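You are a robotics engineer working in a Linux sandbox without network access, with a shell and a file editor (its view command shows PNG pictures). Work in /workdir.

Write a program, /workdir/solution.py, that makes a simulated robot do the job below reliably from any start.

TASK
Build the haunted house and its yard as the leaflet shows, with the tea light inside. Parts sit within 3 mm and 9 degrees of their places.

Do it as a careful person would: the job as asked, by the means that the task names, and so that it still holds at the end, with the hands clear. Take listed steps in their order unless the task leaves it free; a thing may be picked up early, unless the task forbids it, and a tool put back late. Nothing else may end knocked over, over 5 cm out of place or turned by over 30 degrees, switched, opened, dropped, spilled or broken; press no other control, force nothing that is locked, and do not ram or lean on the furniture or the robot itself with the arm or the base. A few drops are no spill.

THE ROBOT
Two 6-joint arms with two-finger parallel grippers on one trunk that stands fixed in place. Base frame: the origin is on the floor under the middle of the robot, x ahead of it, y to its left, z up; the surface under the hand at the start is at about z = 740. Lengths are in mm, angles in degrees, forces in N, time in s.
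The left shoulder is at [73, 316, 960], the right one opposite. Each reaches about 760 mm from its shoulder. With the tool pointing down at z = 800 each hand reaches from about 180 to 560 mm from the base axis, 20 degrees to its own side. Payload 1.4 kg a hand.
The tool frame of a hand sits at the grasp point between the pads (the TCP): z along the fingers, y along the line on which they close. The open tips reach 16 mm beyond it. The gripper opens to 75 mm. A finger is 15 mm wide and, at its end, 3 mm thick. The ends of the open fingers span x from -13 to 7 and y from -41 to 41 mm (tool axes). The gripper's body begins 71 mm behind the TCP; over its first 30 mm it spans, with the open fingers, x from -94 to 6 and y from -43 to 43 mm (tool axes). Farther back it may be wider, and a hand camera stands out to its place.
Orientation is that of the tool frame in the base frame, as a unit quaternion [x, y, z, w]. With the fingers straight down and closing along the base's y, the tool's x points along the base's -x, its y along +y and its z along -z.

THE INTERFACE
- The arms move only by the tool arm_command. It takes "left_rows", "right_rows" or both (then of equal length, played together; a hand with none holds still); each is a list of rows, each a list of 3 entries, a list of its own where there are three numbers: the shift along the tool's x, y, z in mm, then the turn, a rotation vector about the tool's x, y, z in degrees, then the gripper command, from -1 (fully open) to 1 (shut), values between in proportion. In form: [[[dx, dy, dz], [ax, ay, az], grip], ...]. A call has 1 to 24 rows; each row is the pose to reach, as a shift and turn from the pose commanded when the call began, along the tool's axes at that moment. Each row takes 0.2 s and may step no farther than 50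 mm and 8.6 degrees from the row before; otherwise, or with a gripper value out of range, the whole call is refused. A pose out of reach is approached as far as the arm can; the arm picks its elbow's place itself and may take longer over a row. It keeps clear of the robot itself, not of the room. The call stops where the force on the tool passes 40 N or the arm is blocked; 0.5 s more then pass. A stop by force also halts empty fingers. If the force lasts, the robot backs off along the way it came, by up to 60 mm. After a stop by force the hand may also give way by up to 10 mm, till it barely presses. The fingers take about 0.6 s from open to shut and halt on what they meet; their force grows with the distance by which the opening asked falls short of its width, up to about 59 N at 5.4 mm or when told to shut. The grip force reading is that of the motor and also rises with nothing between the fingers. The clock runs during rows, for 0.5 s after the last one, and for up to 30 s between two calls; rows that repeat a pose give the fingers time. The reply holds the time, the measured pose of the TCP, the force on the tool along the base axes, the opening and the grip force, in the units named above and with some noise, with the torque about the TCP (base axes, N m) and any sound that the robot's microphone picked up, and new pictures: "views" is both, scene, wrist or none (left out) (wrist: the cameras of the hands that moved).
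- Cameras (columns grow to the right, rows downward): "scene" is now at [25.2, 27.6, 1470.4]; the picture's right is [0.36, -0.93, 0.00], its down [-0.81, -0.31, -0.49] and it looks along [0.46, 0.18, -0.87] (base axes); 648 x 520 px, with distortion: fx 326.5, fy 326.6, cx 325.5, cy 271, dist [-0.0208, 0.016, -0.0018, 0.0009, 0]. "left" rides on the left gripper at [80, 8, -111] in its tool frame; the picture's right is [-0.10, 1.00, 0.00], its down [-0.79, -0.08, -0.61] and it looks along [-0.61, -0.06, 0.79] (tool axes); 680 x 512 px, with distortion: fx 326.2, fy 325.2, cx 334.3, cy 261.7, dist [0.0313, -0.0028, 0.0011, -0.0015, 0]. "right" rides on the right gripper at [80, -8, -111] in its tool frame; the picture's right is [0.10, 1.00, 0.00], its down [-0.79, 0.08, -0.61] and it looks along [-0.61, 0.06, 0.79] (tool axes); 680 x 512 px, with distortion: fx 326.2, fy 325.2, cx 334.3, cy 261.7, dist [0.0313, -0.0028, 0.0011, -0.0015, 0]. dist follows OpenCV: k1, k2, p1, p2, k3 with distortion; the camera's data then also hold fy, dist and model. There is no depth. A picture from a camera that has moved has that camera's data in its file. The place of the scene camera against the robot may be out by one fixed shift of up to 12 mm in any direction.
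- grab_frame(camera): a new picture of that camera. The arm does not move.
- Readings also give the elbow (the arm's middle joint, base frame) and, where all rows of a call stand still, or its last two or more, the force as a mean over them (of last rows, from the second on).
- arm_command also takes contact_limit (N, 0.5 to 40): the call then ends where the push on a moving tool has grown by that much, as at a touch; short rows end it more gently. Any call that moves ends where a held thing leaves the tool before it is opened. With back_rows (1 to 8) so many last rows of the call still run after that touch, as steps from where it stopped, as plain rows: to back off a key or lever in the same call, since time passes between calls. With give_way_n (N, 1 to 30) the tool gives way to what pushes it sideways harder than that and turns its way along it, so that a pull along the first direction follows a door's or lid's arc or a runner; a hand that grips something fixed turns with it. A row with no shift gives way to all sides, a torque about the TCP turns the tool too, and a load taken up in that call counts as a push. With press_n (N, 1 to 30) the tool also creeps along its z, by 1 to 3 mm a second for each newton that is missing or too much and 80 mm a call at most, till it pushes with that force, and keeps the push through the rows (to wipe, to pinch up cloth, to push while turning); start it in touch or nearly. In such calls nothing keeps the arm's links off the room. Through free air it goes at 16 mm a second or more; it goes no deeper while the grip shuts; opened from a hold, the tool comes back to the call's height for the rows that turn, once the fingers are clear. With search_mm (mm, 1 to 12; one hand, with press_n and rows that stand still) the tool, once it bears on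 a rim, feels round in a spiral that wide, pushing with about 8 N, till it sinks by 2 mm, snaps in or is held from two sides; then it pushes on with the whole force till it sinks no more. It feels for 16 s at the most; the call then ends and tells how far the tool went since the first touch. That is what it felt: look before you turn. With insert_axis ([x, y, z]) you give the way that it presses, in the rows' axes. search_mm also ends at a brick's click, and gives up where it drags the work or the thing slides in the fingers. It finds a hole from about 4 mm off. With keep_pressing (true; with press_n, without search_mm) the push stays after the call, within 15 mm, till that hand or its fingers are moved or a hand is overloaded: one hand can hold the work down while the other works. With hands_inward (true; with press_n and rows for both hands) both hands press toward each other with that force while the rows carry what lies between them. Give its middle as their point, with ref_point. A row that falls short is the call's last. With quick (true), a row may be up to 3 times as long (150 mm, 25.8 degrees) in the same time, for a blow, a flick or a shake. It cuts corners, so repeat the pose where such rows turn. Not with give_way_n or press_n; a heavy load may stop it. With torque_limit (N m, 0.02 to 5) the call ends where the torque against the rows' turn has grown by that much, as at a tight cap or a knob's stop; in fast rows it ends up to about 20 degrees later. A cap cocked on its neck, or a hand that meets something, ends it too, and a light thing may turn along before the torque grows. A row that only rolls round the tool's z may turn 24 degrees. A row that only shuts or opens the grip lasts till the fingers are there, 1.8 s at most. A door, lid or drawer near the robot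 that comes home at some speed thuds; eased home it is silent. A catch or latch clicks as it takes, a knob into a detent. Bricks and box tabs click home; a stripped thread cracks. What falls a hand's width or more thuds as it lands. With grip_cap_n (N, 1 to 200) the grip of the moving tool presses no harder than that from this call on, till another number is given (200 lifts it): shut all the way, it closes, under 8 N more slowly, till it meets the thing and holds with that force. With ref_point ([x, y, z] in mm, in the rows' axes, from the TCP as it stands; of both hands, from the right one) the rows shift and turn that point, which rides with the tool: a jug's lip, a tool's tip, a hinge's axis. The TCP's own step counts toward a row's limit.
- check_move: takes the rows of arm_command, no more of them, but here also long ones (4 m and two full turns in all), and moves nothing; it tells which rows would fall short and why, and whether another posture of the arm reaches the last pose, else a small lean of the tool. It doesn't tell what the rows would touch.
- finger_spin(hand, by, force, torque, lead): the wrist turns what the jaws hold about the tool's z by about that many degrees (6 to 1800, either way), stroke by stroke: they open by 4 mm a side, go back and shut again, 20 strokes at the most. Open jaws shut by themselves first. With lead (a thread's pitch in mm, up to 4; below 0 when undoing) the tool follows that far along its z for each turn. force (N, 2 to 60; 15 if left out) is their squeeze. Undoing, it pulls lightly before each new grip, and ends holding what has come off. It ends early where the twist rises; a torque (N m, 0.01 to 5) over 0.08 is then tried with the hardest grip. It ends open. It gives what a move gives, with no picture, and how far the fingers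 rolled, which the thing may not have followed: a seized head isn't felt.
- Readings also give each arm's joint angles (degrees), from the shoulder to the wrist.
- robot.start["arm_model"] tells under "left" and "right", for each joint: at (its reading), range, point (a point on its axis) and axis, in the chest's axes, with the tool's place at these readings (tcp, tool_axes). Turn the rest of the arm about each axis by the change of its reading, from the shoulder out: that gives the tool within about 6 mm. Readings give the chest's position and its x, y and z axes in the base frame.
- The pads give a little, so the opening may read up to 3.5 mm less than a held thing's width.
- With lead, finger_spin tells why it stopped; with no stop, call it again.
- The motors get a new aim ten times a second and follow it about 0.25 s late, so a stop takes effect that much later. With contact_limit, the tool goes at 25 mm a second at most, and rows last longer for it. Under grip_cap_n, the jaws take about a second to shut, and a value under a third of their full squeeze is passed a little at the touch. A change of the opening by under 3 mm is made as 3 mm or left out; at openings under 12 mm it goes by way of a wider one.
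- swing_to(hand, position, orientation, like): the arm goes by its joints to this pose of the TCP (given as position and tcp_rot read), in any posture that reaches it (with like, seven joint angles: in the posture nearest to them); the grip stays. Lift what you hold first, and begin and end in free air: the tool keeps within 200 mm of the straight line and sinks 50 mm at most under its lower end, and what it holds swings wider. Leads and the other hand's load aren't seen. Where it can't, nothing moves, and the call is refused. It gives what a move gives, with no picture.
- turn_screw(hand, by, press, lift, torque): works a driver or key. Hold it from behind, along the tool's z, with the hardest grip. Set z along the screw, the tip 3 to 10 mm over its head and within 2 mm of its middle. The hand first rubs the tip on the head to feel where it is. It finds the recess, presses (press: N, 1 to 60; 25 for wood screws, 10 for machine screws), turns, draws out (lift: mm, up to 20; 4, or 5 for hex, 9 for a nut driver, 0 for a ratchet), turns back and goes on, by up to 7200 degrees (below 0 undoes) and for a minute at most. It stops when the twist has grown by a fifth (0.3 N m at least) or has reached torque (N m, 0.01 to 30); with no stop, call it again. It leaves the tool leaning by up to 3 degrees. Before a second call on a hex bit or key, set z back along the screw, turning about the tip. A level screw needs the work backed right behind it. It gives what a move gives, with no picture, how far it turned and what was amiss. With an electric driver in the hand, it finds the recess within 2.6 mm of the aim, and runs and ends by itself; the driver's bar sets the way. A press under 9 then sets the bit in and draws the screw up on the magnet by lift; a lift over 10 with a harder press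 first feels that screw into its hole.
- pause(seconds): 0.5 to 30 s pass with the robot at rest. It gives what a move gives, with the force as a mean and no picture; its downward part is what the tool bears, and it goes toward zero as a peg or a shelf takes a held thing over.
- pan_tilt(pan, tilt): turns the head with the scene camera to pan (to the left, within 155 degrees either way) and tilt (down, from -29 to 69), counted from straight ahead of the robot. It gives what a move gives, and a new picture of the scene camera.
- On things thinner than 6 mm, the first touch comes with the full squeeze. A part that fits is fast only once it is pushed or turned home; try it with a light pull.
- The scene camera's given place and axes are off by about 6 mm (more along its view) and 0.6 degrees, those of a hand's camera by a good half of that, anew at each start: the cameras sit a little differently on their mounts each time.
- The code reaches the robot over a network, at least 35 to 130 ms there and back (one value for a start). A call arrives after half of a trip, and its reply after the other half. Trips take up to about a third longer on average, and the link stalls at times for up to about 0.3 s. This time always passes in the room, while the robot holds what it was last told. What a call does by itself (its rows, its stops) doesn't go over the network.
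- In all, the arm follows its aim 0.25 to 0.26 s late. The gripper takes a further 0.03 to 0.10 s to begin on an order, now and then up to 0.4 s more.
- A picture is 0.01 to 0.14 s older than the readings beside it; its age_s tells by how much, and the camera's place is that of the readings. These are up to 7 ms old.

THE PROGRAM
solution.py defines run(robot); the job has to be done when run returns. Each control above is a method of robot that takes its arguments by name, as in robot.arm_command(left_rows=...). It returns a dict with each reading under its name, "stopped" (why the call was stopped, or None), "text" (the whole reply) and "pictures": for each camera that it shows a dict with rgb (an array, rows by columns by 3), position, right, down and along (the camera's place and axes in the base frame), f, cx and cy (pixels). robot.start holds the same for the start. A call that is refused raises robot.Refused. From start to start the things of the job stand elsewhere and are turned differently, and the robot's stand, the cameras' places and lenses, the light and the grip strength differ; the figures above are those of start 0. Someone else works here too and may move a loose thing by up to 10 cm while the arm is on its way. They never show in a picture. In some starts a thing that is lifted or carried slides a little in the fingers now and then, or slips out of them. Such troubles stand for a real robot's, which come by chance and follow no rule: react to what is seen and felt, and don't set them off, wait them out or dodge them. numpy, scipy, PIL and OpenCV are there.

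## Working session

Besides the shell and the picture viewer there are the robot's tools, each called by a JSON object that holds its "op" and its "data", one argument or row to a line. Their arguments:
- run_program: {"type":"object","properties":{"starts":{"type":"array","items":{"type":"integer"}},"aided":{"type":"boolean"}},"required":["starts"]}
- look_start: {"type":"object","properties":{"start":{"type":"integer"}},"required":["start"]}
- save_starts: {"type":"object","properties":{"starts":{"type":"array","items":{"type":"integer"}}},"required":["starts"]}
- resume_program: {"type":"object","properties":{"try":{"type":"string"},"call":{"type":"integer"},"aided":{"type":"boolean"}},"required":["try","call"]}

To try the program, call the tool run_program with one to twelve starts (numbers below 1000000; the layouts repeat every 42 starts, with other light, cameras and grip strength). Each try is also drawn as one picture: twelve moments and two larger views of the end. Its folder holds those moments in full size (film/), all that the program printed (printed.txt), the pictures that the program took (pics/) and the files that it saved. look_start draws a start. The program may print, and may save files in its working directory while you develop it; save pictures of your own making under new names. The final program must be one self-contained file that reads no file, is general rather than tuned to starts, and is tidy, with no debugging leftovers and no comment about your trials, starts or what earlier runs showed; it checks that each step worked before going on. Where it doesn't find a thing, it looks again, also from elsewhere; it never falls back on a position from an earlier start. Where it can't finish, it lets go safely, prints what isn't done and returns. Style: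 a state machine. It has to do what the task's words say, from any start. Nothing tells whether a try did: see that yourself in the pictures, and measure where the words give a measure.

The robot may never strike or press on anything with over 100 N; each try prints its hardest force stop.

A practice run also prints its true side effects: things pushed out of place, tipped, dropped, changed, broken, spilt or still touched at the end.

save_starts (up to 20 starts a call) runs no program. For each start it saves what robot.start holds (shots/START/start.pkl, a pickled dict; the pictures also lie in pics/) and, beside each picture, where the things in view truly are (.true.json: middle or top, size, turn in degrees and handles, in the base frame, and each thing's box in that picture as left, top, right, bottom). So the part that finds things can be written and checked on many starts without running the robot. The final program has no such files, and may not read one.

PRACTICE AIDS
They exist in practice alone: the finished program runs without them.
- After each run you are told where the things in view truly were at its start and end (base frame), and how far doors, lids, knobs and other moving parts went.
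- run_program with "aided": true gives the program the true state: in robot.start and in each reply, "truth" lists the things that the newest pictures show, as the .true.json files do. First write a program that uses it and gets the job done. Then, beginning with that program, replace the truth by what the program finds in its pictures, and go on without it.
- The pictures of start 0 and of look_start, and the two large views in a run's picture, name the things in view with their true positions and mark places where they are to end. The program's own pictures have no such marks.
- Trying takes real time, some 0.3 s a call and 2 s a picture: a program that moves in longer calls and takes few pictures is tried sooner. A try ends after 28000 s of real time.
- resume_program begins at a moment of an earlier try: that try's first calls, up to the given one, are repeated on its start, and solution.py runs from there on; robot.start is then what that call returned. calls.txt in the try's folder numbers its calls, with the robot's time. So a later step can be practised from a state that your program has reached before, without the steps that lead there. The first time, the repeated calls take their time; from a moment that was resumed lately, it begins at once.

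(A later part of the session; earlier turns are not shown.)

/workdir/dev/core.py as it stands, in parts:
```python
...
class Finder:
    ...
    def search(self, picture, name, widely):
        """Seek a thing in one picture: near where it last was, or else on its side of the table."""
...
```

{"op": "run_program", "data": {
  "starts": [7,8,9,10,16,19,20,21,22,24]
}}

```text
start 7: the program ran to its end; ended at 191 s after 102 calls; force stops 0; side effects: none; picture: runs/021_start7/film.png
truly, at the start (base frame, mm): yard base middle [406.0, -34.0, 746.0], turned -88.0 degrees; side wall middle [333.0, 312.0, 783.0], turned -89.0 degrees; side wall middle [336.0, 176.0, 783.0], turned -89.0 degrees; window gable middle [496.0, 180.0, 805.0], turned -89.0 degrees; door gable middle [493.0, 316.0, 805.0], turned -89.0 degrees; chimney ridge middle [268.0, 297.0, 775.0], turned -89.0 degrees; bat cutout middle [271.0, 162.0, 765.0], turned -89.0 degrees; forked tree middle [408.0, 306.0, 800.0], turned -89.0 degrees; tall tree middle [411.0, 186.0, 805.0], turned -89.0 degrees; gravestone cutout middle [403.0, -204.0, 768.0], turned -88.0 degrees; gravestone cutout middle [409.0, -339.0, 768.0], turned -88.0 degrees; ghost cutout middle [406.0, -274.0, 777.0], turned -88.0 degrees; yard pumpkin middle [412.0, -407.0, 770.0], turned -88.0 degrees; picket fence middle [475.0, -246.0, 767.0], turned -88.0 degrees; picket fence middle [480.0, -366.0, 767.0], turned -88.0 degrees; roof board middle [294.0, -205.0, 763.0], turned -162.0 degrees
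truly, at the end (base frame, mm): yard base middle [406.0, -34.0, 746.0], turned -88.0 degrees; side wall middle [444.0, 45.0, 783.0], turned 2.0 degrees; side wall middle [448.0, -39.0, 783.0], turned 2.0 degrees; window gable middle [496.0, 180.0, 805.0], turned -89.0 degrees; door gable middle [493.0, 316.0, 805.0], turned -89.0 degrees; chimney ridge middle [268.0, 297.0, 775.0], turned -89.0 degrees; bat cutout middle [271.0, 162.0, 765.0], turned -89.0 degrees; forked tree middle [408.0, 306.0, 800.0], turned -89.0 degrees; tall tree middle [411.0, 186.0, 805.0], turned -89.0 degrees; gravestone cutout middle [403.0, -204.0, 768.0], turned -88.0 degrees; gravestone cutout middle [409.0, -339.0, 768.0], turned -88.0 degrees; ghost cutout middle [406.0, -274.0, 777.0], turned -88.0 degrees; yard pumpkin middle [412.0, -407.0, 770.0], turned -88.0 degrees; picket fence middle [475.0, -246.0, 767.0], turned -88.0 degrees; picket fence middle [480.0, -366.0, 767.0], turned -88.0 degrees; roof board middle [294.0, -205.0, 763.0], turned -162.0 degrees
191 The haunted house and its yard are built.

start 8: the program ran to its end; ended at 246 s after 153 calls; force stops 0; side effects: none; picture: runs/021_start8/film.png
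truly, at the start (base frame, mm): yard base middle [475.0, 10.0, 746.0], turned -90.0 degrees; side wall middle [393.0, 349.0, 783.0], turned -90.0 degrees; side wall middle [393.0, 213.0, 783.0], turned -90.0 degrees; window gable middle [553.0, 213.0, 805.0], turned -90.0 degrees; door gable middle [553.0, 349.0, 805.0], turned -90.0 degrees; chimney ridge middle [328.0, 336.0, 775.0], turned -90.0 degrees; bat cutout middle [328.0, 201.0, 765.0], turned -90.0 degrees; forked tree middle [468.0, 341.0, 800.0], turned -90.0 degrees; tall tree middle [468.0, 221.0, 805.0], turned -90.0 degrees; gravestone cutout middle [465.0, -160.0, 768.0], turned -90.0 degrees; gravestone cutout middle [465.0, -295.0, 768.0], turned -90.0 degrees; ghost cutout middle [465.0, -230.0, 777.0], turned -90.0 degrees; yard pumpkin middle [465.0, -363.0, 770.0], turned -90.0 degrees; picket fence middle [535.0, -205.0, 767.0], turned -90.0 degrees; picket fence middle [535.0, -325.0, 767.0], turned -90.0 degrees; roof board middle [387.0, -138.0, 763.0], turned -83.0 degrees
truly, at the end (base frame, mm): yard base middle [475.0, 8.0, 746.0], turned -90.0 degrees; side wall middle [517.0, 85.0, 783.0], turned 0.0 degrees; side wall middle [516.0, 1.0, 783.0], turned 0.0 degrees; window gable middle [553.0, 213.0, 805.0], turned -90.0 degrees; door gable middle [553.0, 349.0, 805.0], turned -90.0 degrees; chimney ridge middle [328.0, 336.0, 775.0], turned -90.0 degrees; bat cutout middle [328.0, 201.0, 765.0], turned -90.0 degrees; forked tree middle [468.0, 341.0, 800.0], turned -90.0 degrees; tall tree middle [468.0, 221.0, 805.0], turned -90.0 degrees; gravestone cutout middle [465.0, -160.0, 768.0], turned -90.0 degrees; gravestone cutout middle [465.0, -295.0, 768.0], turned -90.0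 degrees; ghost cutout middle [465.0, -230.0, 777.0], turned -90.0 degrees; yard pumpkin middle [465.0, -363.0, 770.0], turned -90.0 degrees; picket fence middle [535.0, -205.0, 767.0], turned -90.0 degrees; picket fence middle [535.0, -325.0, 767.0], turned -90.0 degrees; roof board middle [387.0, -138.0, 763.0], turned -83.0 degrees
246 The haunted house and its yard are built.

start 9: the program ran to its end; ended at 267 s after 157 calls; force stops 0; side effects: none; picture: runs/021_start9/film.png
truly, at the start (base frame, mm): yard base middle [478.0, 8.0, 746.0], turned -89.0 degrees; side wall middle [377.0, 357.0, 783.0], turned -90.0 degrees; side wall middle [376.0, 221.0, 783.0], turned -90.0 degrees; window gable middle [536.0, 221.0, 805.0], turned -90.0 degrees; door gable middle [537.0, 357.0, 805.0], turned -90.0 degrees; chimney ridge middle [311.0, 344.0, 775.0], turned -90.0 degrees; bat cutout middle [311.0, 209.0, 765.0], turned -90.0 degrees; forked tree middle [451.0, 349.0, 800.0], turned -90.0 degrees; tall tree middle [451.0, 229.0, 805.0], turned -90.0 degrees; gravestone cutout middle [464.0, -161.0, 768.0], turned -93.0 degrees; gravestone cutout middle [456.0, -296.0, 768.0], turned -93.0 degrees; ghost cutout middle [460.0, -231.0, 777.0], turned -93.0 degrees; yard pumpkin middle [453.0, -364.0, 770.0], turned -93.0 degrees; picket fence middle [531.0, -210.0, 767.0], turned -93.0 degrees; picket fence middle [524.0, -330.0, 767.0], turned -93.0 degrees; roof board middle [316.0, -156.0, 763.0], turned 164.0 degrees
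truly, at the end (base frame, mm): yard base middle [477.0, 8.0, 746.0], turned -89.0 degrees; side wall middle [518.0, 86.0, 783.0], turned 1.0 degrees; side wall middle [376.0, 221.0, 783.0], turned -90.0 degrees; window gable middle [536.0, 221.0, 805.0], turned -90.0 degrees; door gable middle [536.0, 357.0, 805.0], turned -90.0 degrees; chimney ridge middle [311.0, 344.0, 775.0], turned -90.0 degrees; bat cutout middle [311.0, 209.0, 765.0], turned -90.0 degrees; forked tree middle [451.0, 349.0, 800.0], turned -90.0 degrees; tall tree middle [451.0, 229.0, 805.0], turned -90.0 degrees; gravestone cutout middle [464.0, -161.0, 768.0], turned -93.0 degrees; gravestone cutout middle [456.0, -296.0, 768.0], turned -93.0 degrees; ghost cutout middle [460.0, -231.0, 777.0], turned -93.0 degrees; yard pumpkin middle [453.0, -364.0, 770.0], turned -93.0 degrees; picket fence middle [531.0, -210.0, 767.0], turned -93.0 degrees; picket fence middle [524.0, -330.0, 767.0], turned -93.0 degrees; roof board middle [316.0, -156.0, 763.0], turned 164.0 degrees
267 Not done: right wall

start 10: the program ran to its end; ended at 358 s after 276 calls; force stops 0; side effects: none; picture: runs/021_start10/film.png
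truly, at the start (base frame, mm): yard base middle [525.0, 110.0, 746.0], turned -90.0 degrees; side wall middle [420.0, 458.0, 783.0], turned -88.0 degrees; side wall middle [426.0, 322.0, 783.0], turned -88.0 degrees; window gable middle [586.0, 329.0, 805.0], turned -88.0 degrees; door gable middle [580.0, 464.0, 805.0], turned -88.0 degrees; chimney ridge middle [356.0, 442.0, 775.0], turned -88.0 degrees; bat cutout middle [361.0, 308.0, 765.0], turned -88.0 degrees; forked tree middle [496.0, 453.0, 800.0], turned -88.0 degrees; tall tree middle [500.0, 333.0, 805.0], turned -88.0 degrees; gravestone cutout middle [521.0, -70.0, 768.0], turned -90.0 degrees; gravestone cutout middle [521.0, -205.0, 768.0], turned -90.0 degrees; ghost cutout middle [521.0, -140.0, 777.0], turned -90.0 degrees; yard pumpkin middle [521.0, -273.0, 770.0], turned -90.0 degrees; picket fence middle [591.0, -115.0, 767.0], turned -90.0 degrees; picket fence middle [591.0, -235.0, 767.0], turned -90.0 degrees; roof board middle [441.0, -66.0, 763.0], turned -105.0 degrees
truly, at the end (base frame, mm): yard base middle [525.0, 110.0, 746.0], turned -90.0 degrees; side wall middle [420.0, 458.0, 783.0], turned -88.0 degrees; side wall middle [426.0, 322.0, 783.0], turned -88.0 degrees; window gable middle [586.0, 329.0, 805.0], turned -88.0 degrees; door gable middle [580.0, 464.0, 805.0], turned -88.0 degrees; chimney ridge middle [356.0, 442.0, 775.0], turned -88.0 degrees; bat cutout middle [361.0, 308.0, 765.0], turned -88.0 degrees; forked tree middle [496.0, 453.0, 800.0], turned -88.0 degrees; tall tree middle [500.0, 333.0, 805.0], turned -88.0 degrees; gravestone cutout middle [521.0, -70.0, 768.0], turned -90.0 degrees; gravestone cutout middle [521.0, -205.0, 768.0], turned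 -90.0 degrees; ghost cutout middle [521.0, -140.0, 777.0], turned -90.0 degrees; yard pumpkin middle [521.0, -273.0, 770.0], turned -90.0 degrees; picket fence middle [591.0, -115.0, 767.0], turned -90.0 degrees; picket fence middle [591.0, -235.0, 767.0], turned -90.0 degrees; roof board middle [441.0, -66.0, 763.0], turned -105.0 degrees
116 fit: the left arm fell short: row 1 (row 1: the arm would meet the other arm; short by 6.0 mm and 0.0 degrees)
225 fit: the tea light does not go in
343 fit: the tea light does not go in
358 Not done: tea light, left wall, right wall

start 16: the program ran to its end; ended at 241 s after 132 calls; force stops 0; side effects: none; picture: runs/021_start16/film.png
truly, at the start (base frame, mm): yard base middle [496.0, 60.0, 746.0], turned -85.0 degrees; side wall middle [388.0, 416.0, 783.0], turned -92.0 degrees; side wall middle [383.0, 280.0, 783.0], turned -92.0 degrees; window gable middle [543.0, 274.0, 805.0], turned -92.0 degrees; door gable middle [548.0, 410.0, 805.0], turned -92.0 degrees; chimney ridge middle [323.0, 405.0, 775.0], turned -92.0 degrees; bat cutout middle [318.0, 271.0, 765.0], turned -92.0 degrees; forked tree middle [463.0, 405.0, 800.0], turned -92.0 degrees; tall tree middle [458.0, 285.0, 805.0], turned -92.0 degrees; gravestone cutout middle [466.0, -113.0, 768.0], turned -90.0 degrees; gravestone cutout middle [467.0, -248.0, 768.0], turned -90.0 degrees; ghost cutout middle [467.0, -183.0, 777.0], turned -90.0 degrees; yard pumpkin middle [468.0, -316.0, 770.0], turned -90.0 degrees; picket fence middle [537.0, -158.0, 767.0], turned -90.0 degrees; picket fence middle [537.0, -278.0, 767.0], turned -90.0 degrees; roof board middle [334.0, -94.0, 763.0], turned -114.0 degrees
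truly, at the end (base frame, mm): yard base middle [495.0, 61.0, 746.0], turned -84.0 degrees; side wall middle [530.0, 141.0, 783.0], turned -174.0 degrees; side wall middle [538.0, 58.0, 783.0], turned 6.0 degrees; window gable middle [543.0, 274.0, 805.0], turned -92.0 degrees; door gable middle [548.0, 410.0, 805.0], turned -92.0 degrees; chimney ridge middle [323.0, 405.0, 775.0], turned -92.0 degrees; bat cutout middle [318.0, 271.0, 765.0], turned -92.0 degrees; forked tree middle [463.0, 405.0, 800.0], turned -92.0 degrees; tall tree middle [458.0, 285.0, 805.0], turned -92.0 degrees; gravestone cutout middle [466.0, -113.0, 768.0], turned -90.0 degrees; gravestone cutout middle [467.0, -248.0, 768.0], turned -90.0 degrees; ghost cutout middle [467.0, -183.0, 777.0], turned -90.0 degrees; yard pumpkin middle [468.0, -316.0, 770.0], turned -90.0 degrees; picket fence middle [537.0, -158.0, 767.0], turned -90.0 degrees; picket fence middle [537.0, -278.0, 767.0], turned -90.0 degrees; roof board middle [334.0, -94.0, 763.0], turned -114.0 degrees
240 The haunted house and its yard are built.

start 19: the program ran to its end; ended at 208 s after 115 calls; force stops 0; side effects: none; picture: runs/021_start19/film.png
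truly, at the start (base frame, mm): yard base middle [457.0, 163.0, 746.0], turned -94.0 degrees; side wall middle [377.0, 503.0, 783.0], turned -88.0 degrees; side wall middle [382.0, 367.0, 783.0], turned -88.0 degrees; window gable middle [542.0, 372.0, 805.0], turned -88.0 degrees; door gable middle [537.0, 508.0, 805.0], turned -88.0 degrees; chimney ridge middle [313.0, 487.0, 775.0], turned -88.0 degrees; bat cutout middle [317.0, 353.0, 765.0], turned -88.0 degrees; forked tree middle [453.0, 497.0, 800.0], turned -88.0 degrees; tall tree middle [457.0, 377.0, 805.0], turned -88.0 degrees; gravestone cutout middle [465.0, -9.0, 768.0], turned -89.0 degrees; gravestone cutout middle [467.0, -144.0, 768.0], turned -89.0 degrees; ghost cutout middle [466.0, -79.0, 777.0], turned -89.0 degrees; yard pumpkin middle [469.0, -212.0, 770.0], turned -89.0 degrees; picket fence middle [536.0, -53.0, 767.0], turned -89.0 degrees; picket fence middle [538.0, -173.0, 767.0], turned -89.0 degrees; roof board middle [294.0, -28.0, 763.0], turned -1.0 degrees
truly, at the end (base frame, mm): yard base middle [457.0, 163.0, 746.0], turned -94.0 degrees; side wall middle [504.0, 237.0, 783.0], turned 176.0 degrees; side wall middle [498.0, 153.0, 783.0], turned -4.0 degrees; window gable middle [542.0, 372.0, 805.0], turned -88.0 degrees; door gable middle [537.0, 508.0, 805.0], turned -88.0 degrees; chimney ridge middle [313.0, 487.0, 775.0], turned -88.0 degrees; bat cutout middle [317.0, 353.0, 765.0], turned -88.0 degrees; forked tree middle [453.0, 497.0, 800.0], turned -88.0 degrees; tall tree middle [457.0, 377.0, 805.0], turned -88.0 degrees; gravestone cutout middle [465.0, -9.0, 768.0], turned -89.0 degrees; gravestone cutout middle [467.0, -144.0, 768.0], turned -89.0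 degrees; ghost cutout middle [466.0, -79.0, 777.0], turned -89.0 degrees; yard pumpkin middle [469.0, -212.0, 770.0], turned -89.0 degrees; picket fence middle [536.0, -53.0, 767.0], turned -89.0 degrees; picket fence middle [538.0, -173.0, 767.0], turned -89.0 degrees; roof board middle [294.0, -28.0, 763.0], turned -1.0 degrees
208 The haunted house and its yard are built.

start 20: the program ran to its end; ended at 204 s after 109 calls; force stops 0; side effects: none; picture: runs/021_start20/film.png
truly, at the start (base frame, mm): yard base middle [498.0, 3.0, 746.0], turned -88.0 degrees; side wall middle [363.0, 340.0, 783.0], turned -89.0 degrees; side wall middle [366.0, 204.0, 783.0], turned -89.0 degrees; window gable middle [526.0, 208.0, 805.0], turned -89.0 degrees; door gable middle [523.0, 344.0, 805.0], turned -89.0 degrees; chimney ridge middle [298.0, 325.0, 775.0], turned -89.0 degrees; bat cutout middle [301.0, 191.0, 765.0], turned -89.0 degrees; forked tree middle [438.0, 334.0, 800.0], turned -89.0 degrees; tall tree middle [440.0, 214.0, 805.0], turned -89.0 degrees; gravestone cutout middle [462.0, -159.0, 768.0], turned -90.0 degrees; gravestone cutout middle [461.0, -294.0, 768.0], turned -90.0 degrees; ghost cutout middle [461.0, -229.0, 777.0], turned -90.0 degrees; yard pumpkin middle [461.0, -362.0, 770.0], turned -90.0 degrees; picket fence middle [532.0, -204.0, 767.0], turned -90.0 degrees; picket fence middle [531.0, -324.0, 767.0], turned -90.0 degrees; roof board middle [300.0, -144.0, 763.0], turned -13.0 degrees
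truly, at the end (base frame, mm): yard base middle [495.0, -1.0, 746.0], turned -88.0 degrees; side wall middle [535.0, 77.0, 783.0], turned 2.0 degrees; side wall middle [537.0, -7.0, 783.0], turned 2.0 degrees; window gable middle [526.0, 208.0, 805.0], turned -89.0 degrees; door gable middle [523.0, 344.0, 805.0], turned -89.0 degrees; chimney ridge middle [298.0, 325.0, 775.0], turned -89.0 degrees; bat cutout middle [301.0, 191.0, 765.0], turned -89.0 degrees; forked tree middle [438.0, 334.0, 800.0], turned -89.0 degrees; tall tree middle [440.0, 214.0, 805.0], turned -89.0 degrees; gravestone cutout middle [462.0, -159.0, 768.0], turned -90.0 degrees; gravestone cutout middle [461.0, -294.0, 768.0], turned -90.0 degrees; ghost cutout middle [461.0, -229.0, 777.0], turned -90.0 degrees; yard pumpkin middle [461.0, -362.0, 770.0], turned -90.0 degrees; picket fence middle [532.0, -204.0, 767.0], turned -90.0 degrees; picket fence middle [531.0, -324.0, 767.0], turned -90.0 degrees; roof board middle [300.0, -144.0, 763.0], turned -13.0 degrees
204 The haunted house and its yard are built.

start 21: the program ran to its end; ended at 249 s after 94 calls; force stops 0; side effects: none; picture: runs/021_start21/film.png
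truly, at the start (base frame, mm): yard base middle [455.0, 167.0, 746.0], turned -89.0 degrees; side wall middle [339.0, 518.0, 783.0], turned -92.0 degrees; side wall middle [333.0, 382.0, 783.0], turned -92.0 degrees; window gable middle [493.0, 376.0, 805.0], turned -92.0 degrees; door gable middle [499.0, 512.0, 805.0], turned -92.0 degrees; chimney ridge middle [274.0, 507.0, 775.0], turned -92.0 degrees; bat cutout middle [268.0, 373.0, 765.0], turned -92.0 degrees; forked tree middle [414.0, 507.0, 800.0], turned -92.0 degrees; tall tree middle [409.0, 387.0, 805.0], turned -92.0 degrees; gravestone cutout middle [415.0, -10.0, 768.0], turned -90.0 degrees; gravestone cutout middle [415.0, -145.0, 768.0], turned -90.0 degrees; ghost cutout middle [415.0, -80.0, 777.0], turned -90.0 degrees; yard pumpkin middle [415.0, -213.0, 770.0], turned -90.0 degrees; picket fence middle [485.0, -55.0, 767.0], turned -90.0 degrees; picket fence middle [485.0, -175.0, 767.0], turned -90.0 degrees; roof board middle [309.0, -25.0, 763.0], turned 170.0 degrees
truly, at the end (base frame, mm): yard base middle [450.0, 171.0, 746.0], turned -87.0 degrees; side wall middle [488.0, 249.0, 783.0], turned -177.0 degrees; side wall middle [333.0, 382.0, 783.0], turned -92.0 degrees; window gable middle [493.0, 376.0, 805.0], turned -92.0 degrees; door gable middle [499.0, 512.0, 805.0], turned -92.0 degrees; chimney ridge middle [274.0, 507.0, 775.0], turned -92.0 degrees; bat cutout middle [268.0, 373.0, 765.0], turned -92.0 degrees; forked tree middle [414.0, 507.0, 800.0], turned -92.0 degrees; tall tree middle [409.0, 387.0, 805.0], turned -92.0 degrees; gravestone cutout middle [415.0, -10.0, 768.0], turned -90.0 degrees; gravestone cutout middle [415.0, -145.0, 768.0], turned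 -90.0 degrees; ghost cutout middle [415.0, -80.0, 777.0], turned -90.0 degrees; yard pumpkin middle [415.0, -213.0, 770.0], turned -90.0 degrees; picket fence middle [485.0, -55.0, 767.0], turned -90.0 degrees; picket fence middle [485.0, -175.0, 767.0], turned -90.0 degrees; roof board middle [309.0, -25.0, 763.0], turned 170.0 degrees
97 calibrate: the right roof board is not where it was
249 Not done: right wall

start 22: the program ran to its end; ended at 261 s after 159 calls; force stops 0; side effects: none; picture: runs/021_start22/film.png
truly, at the start (base frame, mm): yard base middle [535.0, 162.0, 746.0], turned -92.0 degrees; side wall middle [442.0, 499.0, 783.0], turned -91.0 degrees; side wall middle [440.0, 363.0, 783.0], turned -91.0 degrees; window gable middle [600.0, 360.0, 805.0], turned -91.0 degrees; door gable middle [602.0, 496.0, 805.0], turned -91.0 degrees; chimney ridge middle [377.0, 486.0, 775.0], turned -91.0 degrees; bat cutout middle [375.0, 352.0, 765.0], turned -91.0 degrees; forked tree middle [517.0, 490.0, 800.0], turned -91.0 degrees; tall tree middle [515.0, 370.0, 805.0], turned -91.0 degrees; gravestone cutout middle [513.0, -6.0, 768.0], turned -88.0 degrees; gravestone cutout middle [517.0, -141.0, 768.0], turned -88.0 degrees; ghost cutout middle [515.0, -76.0, 777.0], turned -88.0 degrees; yard pumpkin middle [519.0, -208.0, 770.0], turned -88.0 degrees; picket fence middle [584.0, -48.0, 767.0], turned -88.0 degrees; picket fence middle [588.0, -168.0, 767.0], turned -88.0 degrees; roof board middle [334.0, -11.0, 762.0], turned 177.0 degrees
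truly, at the end (base frame, mm): yard base middle [535.0, 162.0, 746.0], turned -92.0 degrees; side wall middle [442.0, 499.0, 783.0], turned -91.0 degrees; side wall middle [440.0, 363.0, 783.0], turned -91.0 degrees; window gable middle [600.0, 360.0, 805.0], turned -91.0 degrees; door gable middle [602.0, 496.0, 805.0], turned -91.0 degrees; chimney ridge middle [377.0, 486.0, 775.0], turned -91.0 degrees; bat cutout middle [375.0, 352.0, 765.0], turned -91.0 degrees; forked tree middle [517.0, 490.0, 800.0], turned -91.0 degrees; tall tree middle [515.0, 370.0, 805.0], turned -91.0 degrees; gravestone cutout middle [513.0, -6.0, 768.0], turned -88.0 degrees; gravestone cutout middle [517.0, -141.0, 768.0], turned -88.0 degrees; ghost cutout middle [515.0, -76.0, 777.0], turned -88.0 degrees; yard pumpkin middle [519.0, -208.0, 770.0], turned -88.0 degrees; picket fence middle [584.0, -48.0, 767.0], turned -88.0 degrees; picket fence middle [588.0, -168.0, 767.0], turned -88.0 degrees; roof board middle [334.0, -11.0, 762.0], turned 177.0 degrees
70 pick: the tea light is not between the fingers
78 pick: the tea light is not where it was
247 fit: the tea light does not go in
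261 Not done: tea light, left wall, right wall

start 24: the program ran to its end; ended at 203 s after 105 calls; force stops 0; side effects: none; picture: runs/021_start24/film.png
truly, at the start (base frame, mm): yard base middle [443.0, 115.0, 746.0], turned 178.0 degrees; side wall middle [381.0, 453.0, 783.0], turned -88.0 degrees; side wall middle [386.0, 317.0, 783.0], turned -88.0 degrees; window gable middle [546.0, 323.0, 805.0], turned -88.0 degrees; door gable middle [541.0, 459.0, 805.0], turned -88.0 degrees; chimney ridge middle [316.0, 437.0, 775.0], turned -88.0 degrees; bat cutout middle [321.0, 302.0, 765.0], turned -88.0 degrees; forked tree middle [456.0, 448.0, 800.0], turned -88.0 degrees; tall tree middle [461.0, 328.0, 805.0], turned -88.0 degrees; gravestone cutout middle [470.0, -67.0, 768.0], turned -88.0 degrees; gravestone cutout middle [476.0, -202.0, 768.0], turned -88.0 degrees; ghost cutout middle [473.0, -137.0, 777.0], turned -88.0 degrees; yard pumpkin middle [479.0, -270.0, 770.0], turned -88.0 degrees; picket fence middle [542.0, -109.0, 767.0], turned -88.0 degrees; picket fence middle [547.0, -229.0, 767.0], turned -88.0 degrees; roof board middle [362.0, -68.0, 763.0], turned -110.0 degrees
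truly, at the end (base frame, mm): yard base middle [443.0, 115.0, 746.0], turned 178.0 degrees; side wall middle [518.0, 70.0, 783.0], turned -92.0 degrees; side wall middle [434.0, 73.0, 783.0], turned -92.0 degrees; window gable middle [546.0, 323.0, 805.0], turned -88.0 degrees; door gable middle [540.0, 459.0, 805.0], turned -88.0 degrees; chimney ridge middle [316.0, 437.0, 775.0], turned -88.0 degrees; bat cutout middle [321.0, 302.0, 765.0], turned -88.0 degrees; forked tree middle [456.0, 448.0, 800.0], turned -88.0 degrees; tall tree middle [461.0, 328.0, 805.0], turned -88.0 degrees; gravestone cutout middle [470.0, -67.0, 768.0], turned -88.0 degrees; gravestone cutout middle [476.0, -202.0, 768.0], turned -88.0 degrees; ghost cutout middle [473.0, -137.0, 777.0], turned -88.0 degrees; yard pumpkin middle [479.0, -270.0, 770.0], turned -88.0 degrees; picket fence middle [542.0, -109.0, 767.0], turned -88.0 degrees; picket fence middle [547.0, -229.0, 767.0], turned -88.0 degrees; roof board middle [362.0, -68.0, 763.0], turned -110.0 degrees
203 The haunted house and its yard are built.
```

```bash
cd /workdir/dev; cat > gl.py <<'EOF'
"""gl.py 'NNN_*' [regex] : glances and inserts in short"""
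import sys,re,glob
pat=sys.argv[2] if len(sys.argv)>2 else '.'
for run in sorted(glob.glob(f'/workdir/runs/{sys.argv[1]}')):
    line=''
    for l in open(run+'/log.txt'):
        m=re.search(r'#(\d+) +GLANCE (\w+) (.*) aim \[(.*?)\] read \[(.*?)\] seen \[(.*?)\]',l)
        if m: line+=f' |{m[2][0]}'+(f' a({m[4]})' if m[2]=='land' and 'aim' in sys.argv else '')+f' {m[6]}'+(f' r({m[5]})' if 'read' in sys.argv else '')
        m=re.search(r'#(\d+) +INSERT (.*) (left|right) (\w+) manner (\S+) (\w+) (\d+)s',l)
        if m:
            if re.search(pat,m[2]): print(f'{run.split("start")[-1]:>2}#{m[1]} {m[2]} {m[3][0]}{m[5]} {m[6]} {m[7]}s{line}')
            line=''
EOF
python3 gl.py '021_*' wall; echo; python3 gl.py '021_*' tea | cut -c1-200; grep -h drawn ../runs/021_*/log.txt | awk '{print $4,$5,$NF}' | sort | awk '{a[$1" "$2]=a[$1" "$2]" "$3} END{for(k in a) print k,a[k]}'
```

```text
16#96 left wall l-1 OK 11s |l 0.3 -1.9 -0.4 |p -0.2 0.1 -7.4
16#126 right wall l1 OK 12s |l -0.6 -1.5 -0.8 |p 0.0 0.0 -7.6
19#79 left wall l1 OK 14s |l 1.7 -2.2 -0.5 |l -0.9 -2.3 -1.1 |p -0.3 -0.1 -7.8
19#109 right wall l1 OK 14s |l -2.1 -0.9 -0.4 |l 0.4 -1.3 -1.0 |p -0.3 0.1 -7.8
20#77 left wall l1 OK 10s |l -0.6 -1.9 -0.3 |p -0.3 0.3 -7.2
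20#103 right wall l1 OK 11s |l -0.2 -1.1 -1.0 |p -0.3 0.1 -7.8
21#87 left wall l1 OK 16s |l 1.9 -3.2 -0.4 |l -1.4 -2.4 -0.8 |p -0.1 -0.2 -7.7
24#68 left wall l-1 OK 10s |l -0.7 -1.9 -1.0 |p -0.3 -0.3 -7.9
24#99 right wall l-1 OK 15s |l -2.5 -1.5 -0.6 |l -1.2 -2.5 -0.8 |p 0.2 -0.1 -8.2
 7#71 left wall l1 OK 11s |l -0.7 -1.6 -0.5 |p 0.3 0.2 -7.4
 7#96 right wall l1 OK 11s |l -1.0 -1.5 -1.0 |p -0.2 0.4 -7.8
 8#89 left wall l1 FAIL 23s |l -2.3 -0.6 -0.2 |l 2.7 -2.8 -0.1 |l -2.3 -2.1 -0.1 |l 1.7 -3.5 -0.4
 8#113 left wall l1 OK 21s |l -2.2 -1.8 -0.2 |l 2.6 -3.2 -0.2 |l -0.8 -2.1 -0.5 |p -0.0 0.2 -7.7
 8#147 right wall l1 OK 17s |l -0.1 0.5 -0.1 |l -1.0 -2.1 -0.7 |p -0.2 0.2 -7.8
 9#151 left wall l1 OK 23s |l -2.7 -0.0 -0.7 |l -1.0 -2.4 -0.5 |h -1.1 -0.4 -0.4 |p 0.4 0.2 -8.0

10#40 tea light r0 OK 4s |p 1.1 0.8 0.5
10#79 tea light l-1 FAIL 14s |l 1.5 -3.3 2.1 |l 1.1 -1.6 -1.0 |h 1.9 -2.4 -0.6 |h 1.7 -2.8 -0.3
10#104 tea light l-1 FAIL 17s |l 2.1 -2.5 1.7 |l 1.6 -2.0 1.7 |l -0.2 -1.7 1.8 |l 0.2 -2.2 1.8
10#131 tea light l-1 FAIL 16s |l 1.0 -3.7 1.9 |l -0.3 -3.1 1.9 |l -1.4 -2.1 1.9 |l -0.6 -2.0 1.9
10#156 tea light l-1 FAIL 15s |l 0.6 -1.5 2.0 |l -0.0 -1.7 1.9 |l 1.4 -3.2 1.9 |l -0.0 -2.5 1.9
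10#184 tea light l-1 FAIL 15s |l 0.7 -2.7 2.0 |l 1.0 -2.8 1.9 |l 0.7 -1.8 1.9 |l 0.9 -2.0 1.8
10#212 tea light l-1 FAIL 17s |l -0.6 -2.2 1.9 |l -0.4 -2.3 1.9 |l -0.8 -2.4 1.8 |l 1.2 -2.4 1.8
10#237 tea light l-1 FAIL 14s |l 0.7 -1.7 1.9 |l -0.3 -1.7 1.9 |l 0.5 -2.4 1.9 |l -1.0 -2.4 1.8
10#266 tea light l-1 FAIL 18s |l 0.1 -1.5 1.7 |l 2.0 -3.1 2.0 |l 0.7 -3.4 1.8 |l 0.0 -2.6 1.8
16#41 tea light r0 OK 4s |p 0.5 -0.6 0.8
16#69 tea light l-1 OK 11s |l 0.4 -0.1 -5.6 |p 0.1 0.4 -8.2
19#48 tea light l-1 OK 9s |l -1.0 -1.9 -4.5 |p -0.7 -0.0 -8.1
20#50 tea light r-1 OK 10s |l -0.2 -0.6 -3.8 |p 2.0 0.8 -8.6
21#57 tea light l1 OK 11s |l -0.5 -0.2 -3.9 |p -0.6 -0.4 -7.8
22#58 tea light r0 OK 5s |p 0.6 2.2 0.9
22#85 tea light l-1 FAIL 15s |l 0.2 -2.6 1.1 |h 0.7 -2.0 2.3 |h 0.4 -2.0 2.0
22#99 tea light l-1 FAIL 12s |l -0.3 -3.3 0.9 |h 1.1 -1.9 1.9 |h 1.0 -1.7 2.0
22#121 tea light l-1 FAIL 19s |l -0.2 -3.7 1.4 |l -0.6 -1.9 1.0 |h -0.1 -0.7 1.9 |h 0.2 -0.9 2.4
22#152 tea light l-1 FAIL 17s |l -0.2 -1.9 4.6 |l -0.5 -2.1 4.7 |l -0.4 -2.0 4.8 |l -0.1 -1.6 4.8
24#43 tea light r-1 OK 10s |l 0.2 -2.4 -3.5 |p -0.2 1.2 -5.6
 7#46 tea light r-1 OK 9s |l 1.1 -0.7 -5.4 |h 1.0 0.1 -7.6 |p 1.3 0.3 -7.2
 8#47 tea light r-1 OK 10s |l -0.3 0.1 -3.9 |p 0.0 1.4 -6.9
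 9#58 tea light r1 FAIL 20s |l -1.9 -2.6 -3.9 |p 11.8 9.2 0.3 |p 16.0 4.5 0.9 |p 14.3 2.8 0.6
 9#88 tea light r1 FAIL 18s |l 5.5 2.0 5.9 |l 0.9 -1.4 7.1 |l 1.3 -1.2 7.4 |l 1.5 -1.2 6.6
 9#115 tea light r1 OK 26s |l -13.7 -12.8 0.2 |l 5.8 3.2 0.4 |l 0.0 -2.0 -3.0 |p -0.1 0.7 -7.7
right wall  0.1 0.4 0.6 0.6 0.8 1.0
tea light  -0.0 -0.4 -0.7 -0.8 -0.8 -1.9 0.1 0.2 0.4 0.5 0.7 0.8 0.8 1.2 1.2 1.4 1.8 2.0 2.2 2.2 2.3 2.4 2.6 3.4 3.4 3.6 4.1
left wall  -0.0 -0.0 -1.5 0.3 0.4 0.4 0.6 0.9 1.7
```

```bash
cd /workdir/dev; python3 gl.py '021_start[89]' wall aim read;  python3 gl.py '021_start2[14]' wall aim read; python3 gl.py '021_start19' wall aim read; ./lg 021_start8 70 90 -m -l | cut -c1-150
```

```text
 8#89 left wall l1 FAIL 23s |l a(0.0 -2.2) -2.3 -0.6 -0.2 r(-2.5 -0.3 -0.6) |l a(1.6 -3.3) 2.7 -2.8 -0.1 r(2.4 -2.1 -0.5) |l a(-0.3 -2.9) -2.3 -2.1 -0.1 r(-2.9 -1.9 -0.8) |l a(1.3 -2.9) 1.7 -3.5 -0.4 r(1.4 -2.1 -1.0)
 8#113 left wall l1 OK 21s |l a(0.2 -2.0) -2.2 -1.8 -0.2 r(-2.7 -1.1 -1.2) |l a(1.7 -2.3) 2.6 -3.2 -0.2 r(2.2 -2.1 -0.5) |l a(-0.1 -1.6) -0.8 -2.1 -0.5 r(-0.3 -2.2 -1.1) |p -0.0 0.2 -7.7 r(0.3 0.0 -8.7)
 8#147 right wall l1 OK 17s |l a(0.0 -2.2) -0.1 0.5 -0.1 r(-0.8 -0.4 0.2) |l a(0.1 -4.1) -1.0 -2.1 -0.7 r(-1.7 -2.5 -0.7) |p -0.2 0.2 -7.8 r(-0.7 1.3 -9.0)
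 9#151 left wall l1 OK 23s |l a(0.0 -2.2) -2.7 -0.0 -0.7 r(-1.9 -0.5 -0.1) |l a(1.9 -3.7) -1.0 -2.4 -0.5 r(0.4 -3.3 0.1) |h -1.1 -0.4 -0.4 r(0.4 0.2 -0.4) |p 0.4 0.2 -8.0 r(1.8 -0.5 -7.3)
21#87 left wall l1 OK 16s |l a(0.0 -2.2) 1.9 -3.2 -0.4 r(2.2 -2.4 -0.7) |l a(-1.3 -1.5) -1.4 -2.4 -0.8 r(-1.1 -2.1 -0.9) |p -0.1 -0.2 -7.7 r(0.5 -0.3 -7.9)
24#68 left wall l-1 OK 10s |l a(0.0 -2.2) -0.7 -1.9 -1.0 r(-1.0 -1.8 -1.3) |p -0.3 -0.3 -7.9 r(-0.7 -0.5 -8.4)
24#99 right wall l-1 OK 15s |l a(0.0 -2.2) -2.5 -1.5 -0.6 r(-1.4 -2.0 -0.5) |l a(1.7 -2.7) -1.2 -2.5 -0.8 r(0.3 -2.4 -0.7) |p 0.2 -0.1 -8.2 r(1.9 -0.4 -8.0)
19#79 left wall l1 OK 14s |l a(0.0 -2.2) 1.7 -2.2 -0.5 r(1.8 -1.9 -1.1) |l a(-1.2 -2.2) -0.9 -2.3 -1.1 r(-1.1 -1.5 -1.5) |p -0.3 -0.1 -7.8 r(-0.1 0.3 -8.2)
19#109 right wall l1 OK 14s |l a(0.0 -2.2) -2.1 -0.9 -0.4 r(-1.7 -2.1 -0.1) |l a(1.4 -3.1) 0.4 -1.3 -1.0 r(0.4 -2.5 -0.6) |p -0.3 0.1 -7.8 r(0.3 -0.6 -7.9)
137#70 l slide<landx4 lag [-0.3 -1.8 -6.6] w 3.0 state [-2.0 -0.4 7.5 -15.8 0.5 0.1] edge [-2.0 -0.4 -0.8]
137#72 GLANCE land left wall aim [0.0 -2.2] read [-2.5 -0.3 -0.6] seen [-2.3 -0.6 -0.2] state [-2.3 -0.5 8.1 -15.8 0.6 0.2]
139#73 l slide<hoverx2 lag [1.3 -2.6 -0.1] w 3.0 state [-1.2 -1.2 9.4 -15.8 0.5 0.2] edge [-1.3 -1.2 1.2]
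140#74 l slide<settlex2 lag [2.3 -2.6 3.1] w 3.0 state [0.9 -2.0 10.5 -15.9 0.1 -0.1] edge [0.9 -2.1 2.2]
141#75 l slide<settlex2 lag [0.8 -2.5 0.5] w 3.0 state [-0.1 -1.5 10.4 -15.9 0.4 0.1] edge [-0.2 -1.6 2.1]
142#76 l slide<settlex2 lag [0.6 -2.2 4.0] w 3.0 state [3.8 -2.6 11.8 -16.0 -0.3 0.2] edge [3.8 -2.7 3.6]
144#77 l slide<landx4 lag [-2.7 -1.4 -7.0] w 3.0 state [2.7 -2.0 7.8 -15.9 -0.2 -0.0] edge [2.7 -2.1 -0.5]
144#79 GLANCE land left wall aim [1.6 -3.3] read [2.4 -2.1 -0.5] seen [2.7 -2.8 -0.1] state [2.7 -2.7 8.2 -16.0 -0.3 -0.1]
146#80 l slide<hoverx2 lag [0.2 -2.1 4.7] w 3.0 state [-2.5 -1.4 9.6 -15.8 0.6 0.1] edge [-2.5 -1.4 1.3]
147#81 l slide<settlex2 lag [0.7 -1.6 3.7] w 3.0 state [-0.7 -2.2 10.6 -15.9 0.1 0.2] edge [-0.7 -2.3 2.4]
149#82 l slide<landx4 lag [0.5 -0.7 -6.6] w 3.0 state [-2.8 -1.8 7.5 -15.9 0.4 -0.0] edge [-2.8 -1.9 -0.8]
149#84 GLANCE land left wall aim [-0.3 -2.9] read [-2.9 -1.9 -0.8] seen [-2.3 -2.1 -0.1] state [-2.3 -2.1 8.1 -15.9 0.4 -0.0]
151#85 l slide<hoverx2 lag [2.5 -2.0 0.4] w 3.0 state [-3.1 -1.8 8.9 -15.8 0.7 -0.0] edge [-3.1 -1.9 0.7]
152#86 l slide<settlex2 lag [3.5 -1.5 5.6] w 3.0 state [0.2 -2.3 9.9 -16.0 0.2 0.4] edge [0.2 -2.4 1.6]
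153#87 l slide<landx3 lag [-1.3 0.4 -6.6] w 3.0 state [1.5 -2.1 7.3 -15.9 -0.1 -0.1] edge [1.5 -2.2 -0.9]
153#89 GLANCE land left wall aim [1.3 -2.9] read [1.4 -2.1 -1.0] seen [1.7 -3.5 -0.4] state [1.7 -3.4 7.9 -16.2 -0.1 -0.2]
153#89 INSERT left wall left slot manner 1 FAIL 23s
156#90 l slide<draw_outx4 lag [2.3 -0.7 6.2] w 3.0 state [0.1 -1.6 17.9 -15.8 0.2 -0.2] edge [0.1 -1.6 9.7]
156#90 drawn left wall True shortfall 1.7
```

```bash
cd /workdir/dev; ./lg 021_start10 25 80 -m -f | grep -v 'base: ok\|rack: ok' | cut -c1-150
```

```text
57#25 r travel<gox15 w 75.0
57#26 r tea light: ok sh 0.92 am 73 su 0 d [-0.9 2.0 0.2 -0.7 -0.5 -0.0]
57#26 r tea light: ok sh 0.92 am 73 su 0 d [0.0 -0.0 0.7 -0.7 -0.5 0.0]
57#26 ARRANGE tea light cpu 22
57#26 PLAN tea light cpu 24
57#26 hop tea light right grasp 12 cost 8.9 to stop base [55.0 -62.0]
57#26 PICK tea light cpu 26
64#27 r travel<gox10 w 55.0
64#28 r tea light: ok sh 0.89 am 71 su 1 d [-0.1 0.2 0.1 0.5 0.1 -0.0]
66#29 r slide<take_holdx6 w 55.0
66#30 r tea light: ok sh 0.84 am 72 su 1 d [0.2 0.2 -0.1 0.1 -0.0 0.0]
69#31 r jaws<take_holdx2 w 36.0
70#32 r slide<draw_outx4 w 36.0
70#32 drawn tea light True shortfall 0.2
70#32 CARRY tea light cpu 27
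75#33 r travel<gox18 w 36.0
75#33 FIT tea light cpu 27
78#34 l travel<post_watcherx10 w 75.0
78#35 l tea light: ok sh 0.92 am 37 su 2 d [-1.9 -1.2 0.2 -0.6 1.0 -0.0]
78#36 r tea light: NO sh 0.27 am 15 su 5 d [0.3 0.3 0.3 -0.0 0.0 0.0]
80#37 r slide<insertx5 w 36.0 state [1.2 1.1 0.7 0.1 0.1 0.1]
82#38 r follow<press_homex4 w 36.0 state [1.1 0.7 0.4 0.3 -0.2 0.0]
82#40 l tea light: ok sh 0.84 am 33 su 0 d [0.1 -0.0 0.2 0.2 -0.3 0.0]
82#40 r tea light: NO sh 0.46 am 25 su 1 d [0.1 0.1 -0.0 0.3 -0.6 -0.0]
82#40 GLANCE press_home tea light aim [0.0 -0.0] read [1.1 0.8 0.3] seen [1.1 0.8 0.5] state [1.1 0.8 0.5 0.5 -0.6 0.0]
82#40 INSERT tea light right flat manner 0 OK 4s
83#41 r relax<let_gox2 w 36.0 state [1.2 0.6 0.5 0.2 -0.2 0.0]
85#42 r jaws<let_gox2 w 46.9 state [0.7 0.9 0.5 0.2 -0.1 0.0]
87#43 r slide<withdrawx7 w 46.9
87#43 CHECK tea light cpu 29
87#44 l tea light: ok sh 0.85 am 49 su 0 d [0.3 -0.9 0.0 -0.7 -0.4 -0.0]
87#44 offset tea light [0.8 0.9]
87#44 l tea light: ok sh 0.83 am 48 su 0 d [0.0 -0.5 0.0 -0.1 -0.1 -0.0]
87#44 PLAN tea light cpu 29
87#44 hop tea light left grasp 35 cost 3.3 to place
87#44 PICK tea light cpu 30
92#45 r travel<parkx14 w 46.9
94#46 l travel<gox12 w 55.0
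94#47 l tea light: ok sh 0.87 am 68 su 0 d [0.1 -0.2 -0.1 -0.1 0.1 0.1]
96#48 l slide<take_holdx6 w 55.0
96#49 l tea light: ok sh 0.78 am 62 su 1 d [0.0 -0.3 -0.2 -0.1 0.0 0.1]
99#50 l jaws<take_holdx2 w 36.4
100#51 l slide<draw_outx4 w 36.4
100#51 drawn tea light True shortfall 0.5
100#51 CARRY tea light cpu 31
103#52 l travel<gox12 w 36.4
103#52 FIT tea light cpu 31
109#53 r travel<post_watcherx20 w 46.9
109#54 r tea light: ok sh 0.78 am 19 su 2 d [-0.1 1.4 1.3 0.8 -0.0 0.0]
109#55 l tea light: ok sh 0.80 am 41 su 11 d [0.2 -0.9 4.1 -24.9 -0.0 -0.0]
112#56 l slide<hoverx10 w 36.4 state [-1.6 2.4 13.7 8.5 0.1 0.3] edge [-1.5 -2.6 2.9]
113#57 l slide<settlex2 w 36.4 state [-0.9 1.4 13.2 8.8 0.3 -0.3] edge [-1.0 -1.6 2.3]
114#58 l slide<landx4 w 36.4 state [1.0 1.5 12.5 9.0 -0.3 0.2] edge [1.1 -1.7 1.5]
114#60 r tea light: NO sh 0.41 am 5 su 1 d [0.1 0.4 0.3 0.3 -0.1 -0.0]
114#60 l tea light: ok sh 0.75 am 37 su 0 d [0.1 -0.1 -0.2 -0.4 0.0 -0.1]
114#60 GLANCE land tea light aim [0.0 -2.2] read [1.7 -1.7 1.5] seen [1.5 -3.3 2.1] state [1.4 3.1 13.1 8.9 -0.2 0.2]
116#61 l slide<hoverx2 w 36.4 state [1.9 1.8 13.0 9.0 -0.3 0.2] edge [2.0 -2.1 2.0]
116#61 PRINT fit: the left arm fell short: row 1 (row 1: the arm would meet the other arm; short by 6.0 mm and 0.0 degrees)
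116#61 RECOVER tea light cpu 33
116#61 CARRY tea light cpu 33
121#62 r travel<parkx20 w 46.9
122#63 l travel<gox3 w 36.4
122#63 FIT tea light cpu 34
128#64 r travel<post_watcherx22 w 46.9
128#65 r tea light: ok sh 0.52 am 7 su 3 d [-0.4 -1.4 -1.6 0.1 0.1 -0.0]
128#66 l tea light: ok sh 0.78 am 39 su 12 d [-0.0 1.9 -0.3 0.9 -0.0 0.0]
130#67 l slide<hoverx2 w 36.4 state [-1.2 0.9 10.8 9.2 0.3 -0.3] edge [-1.4 -1.2 -0.3]
131#68 l slide<settlex2 w 36.4 state [-1.4 0.7 11.3 8.9 0.2 0.1] edge [-1.4 -0.9 0.3]
132#69 l slide<settlex2 w 36.4 state [-0.9 0.6 12.1 9.1 0.1 -0.1] edge [-0.9 -0.8 1.1]
133#70 l slide<settlex2 w 36.4 state [0.2 0.3 11.6 8.8 0.0 -0.1] edge [0.2 -0.6 0.7]
134#71 l slide<landx3 w 36.4 state [0.6 1.1 10.4 8.9 -0.1 -0.1] edge [0.6 -1.4 -0.5]
134#73 r tea light: ok sh 0.62 am 9 su 7 d [-0.1 -0.7 -1.4 0.0 0.3 0.0]
134#73 l tea light: ok sh 0.67 am 35 su 3 d [0.3 0.6 0.2 0.9 -0.1 -0.1]
134#73 GLANCE land tea light aim [0.0 -2.2] read [0.2 -1.9 -0.5] seen [1.1 -1.6 -1.0] state [1.2 1.4 10.3 9.9 0.0 -0.2]
138#74 l follow<hookx13 w 36.4 state [1.6 0.6 8.0 4.5 -0.5 0.2] edge [1.7 -0.6 -1.5]
138#76 r tea light: ok sh 0.66 am 9 su 8 d [-0.1 -0.6 -1.6 0.2 0.4 0.0]
138#76 l tea light: ok sh 0.64 am 34 su 3 d [0.2 0.5 0.3 0.9 0.0 -0.1]
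138#76 GLANCE hook tea light aim [0.0 -2.2] read [1.4 -0.6 -1.5] seen [1.9 -2.4 -0.6] state [1.8 2.3 9.4 6.2 -0.1 0.3]
142#77 l follow<wigglex13 w 36.4 state [1.0 0.8 8.1 2.9 -0.1 0.5] edge [1.2 -0.8 -0.9]
142#79 r tea light: ok sh 0.65 am 9 su 7 d [-0.0 -0.3 -1.5 0.3 0.4 -0.0]
142#79 l tea light: ok sh 0.67 am 35 su 2 d [0.2 0.3 0.4 0.7 0.1 -0.1]
142#79 GLANCE hook tea light aim [0.0 -2.2] read [1.4 -0.5 -0.9] seen [1.7 -2.8 -0.3] state [1.5 2.8 9.1 4.4 0.3 0.6]
142#79 INSERT tea light left recess manner -1 FAIL 14s
144#80 l slide<draw_outx3 w 36.4 state [0.1 1.3 17.8 3.0 -0.1 0.4] edge [0.3 -1.3 8.8]
144#80 drawn tea light True shortfall 2.2
```

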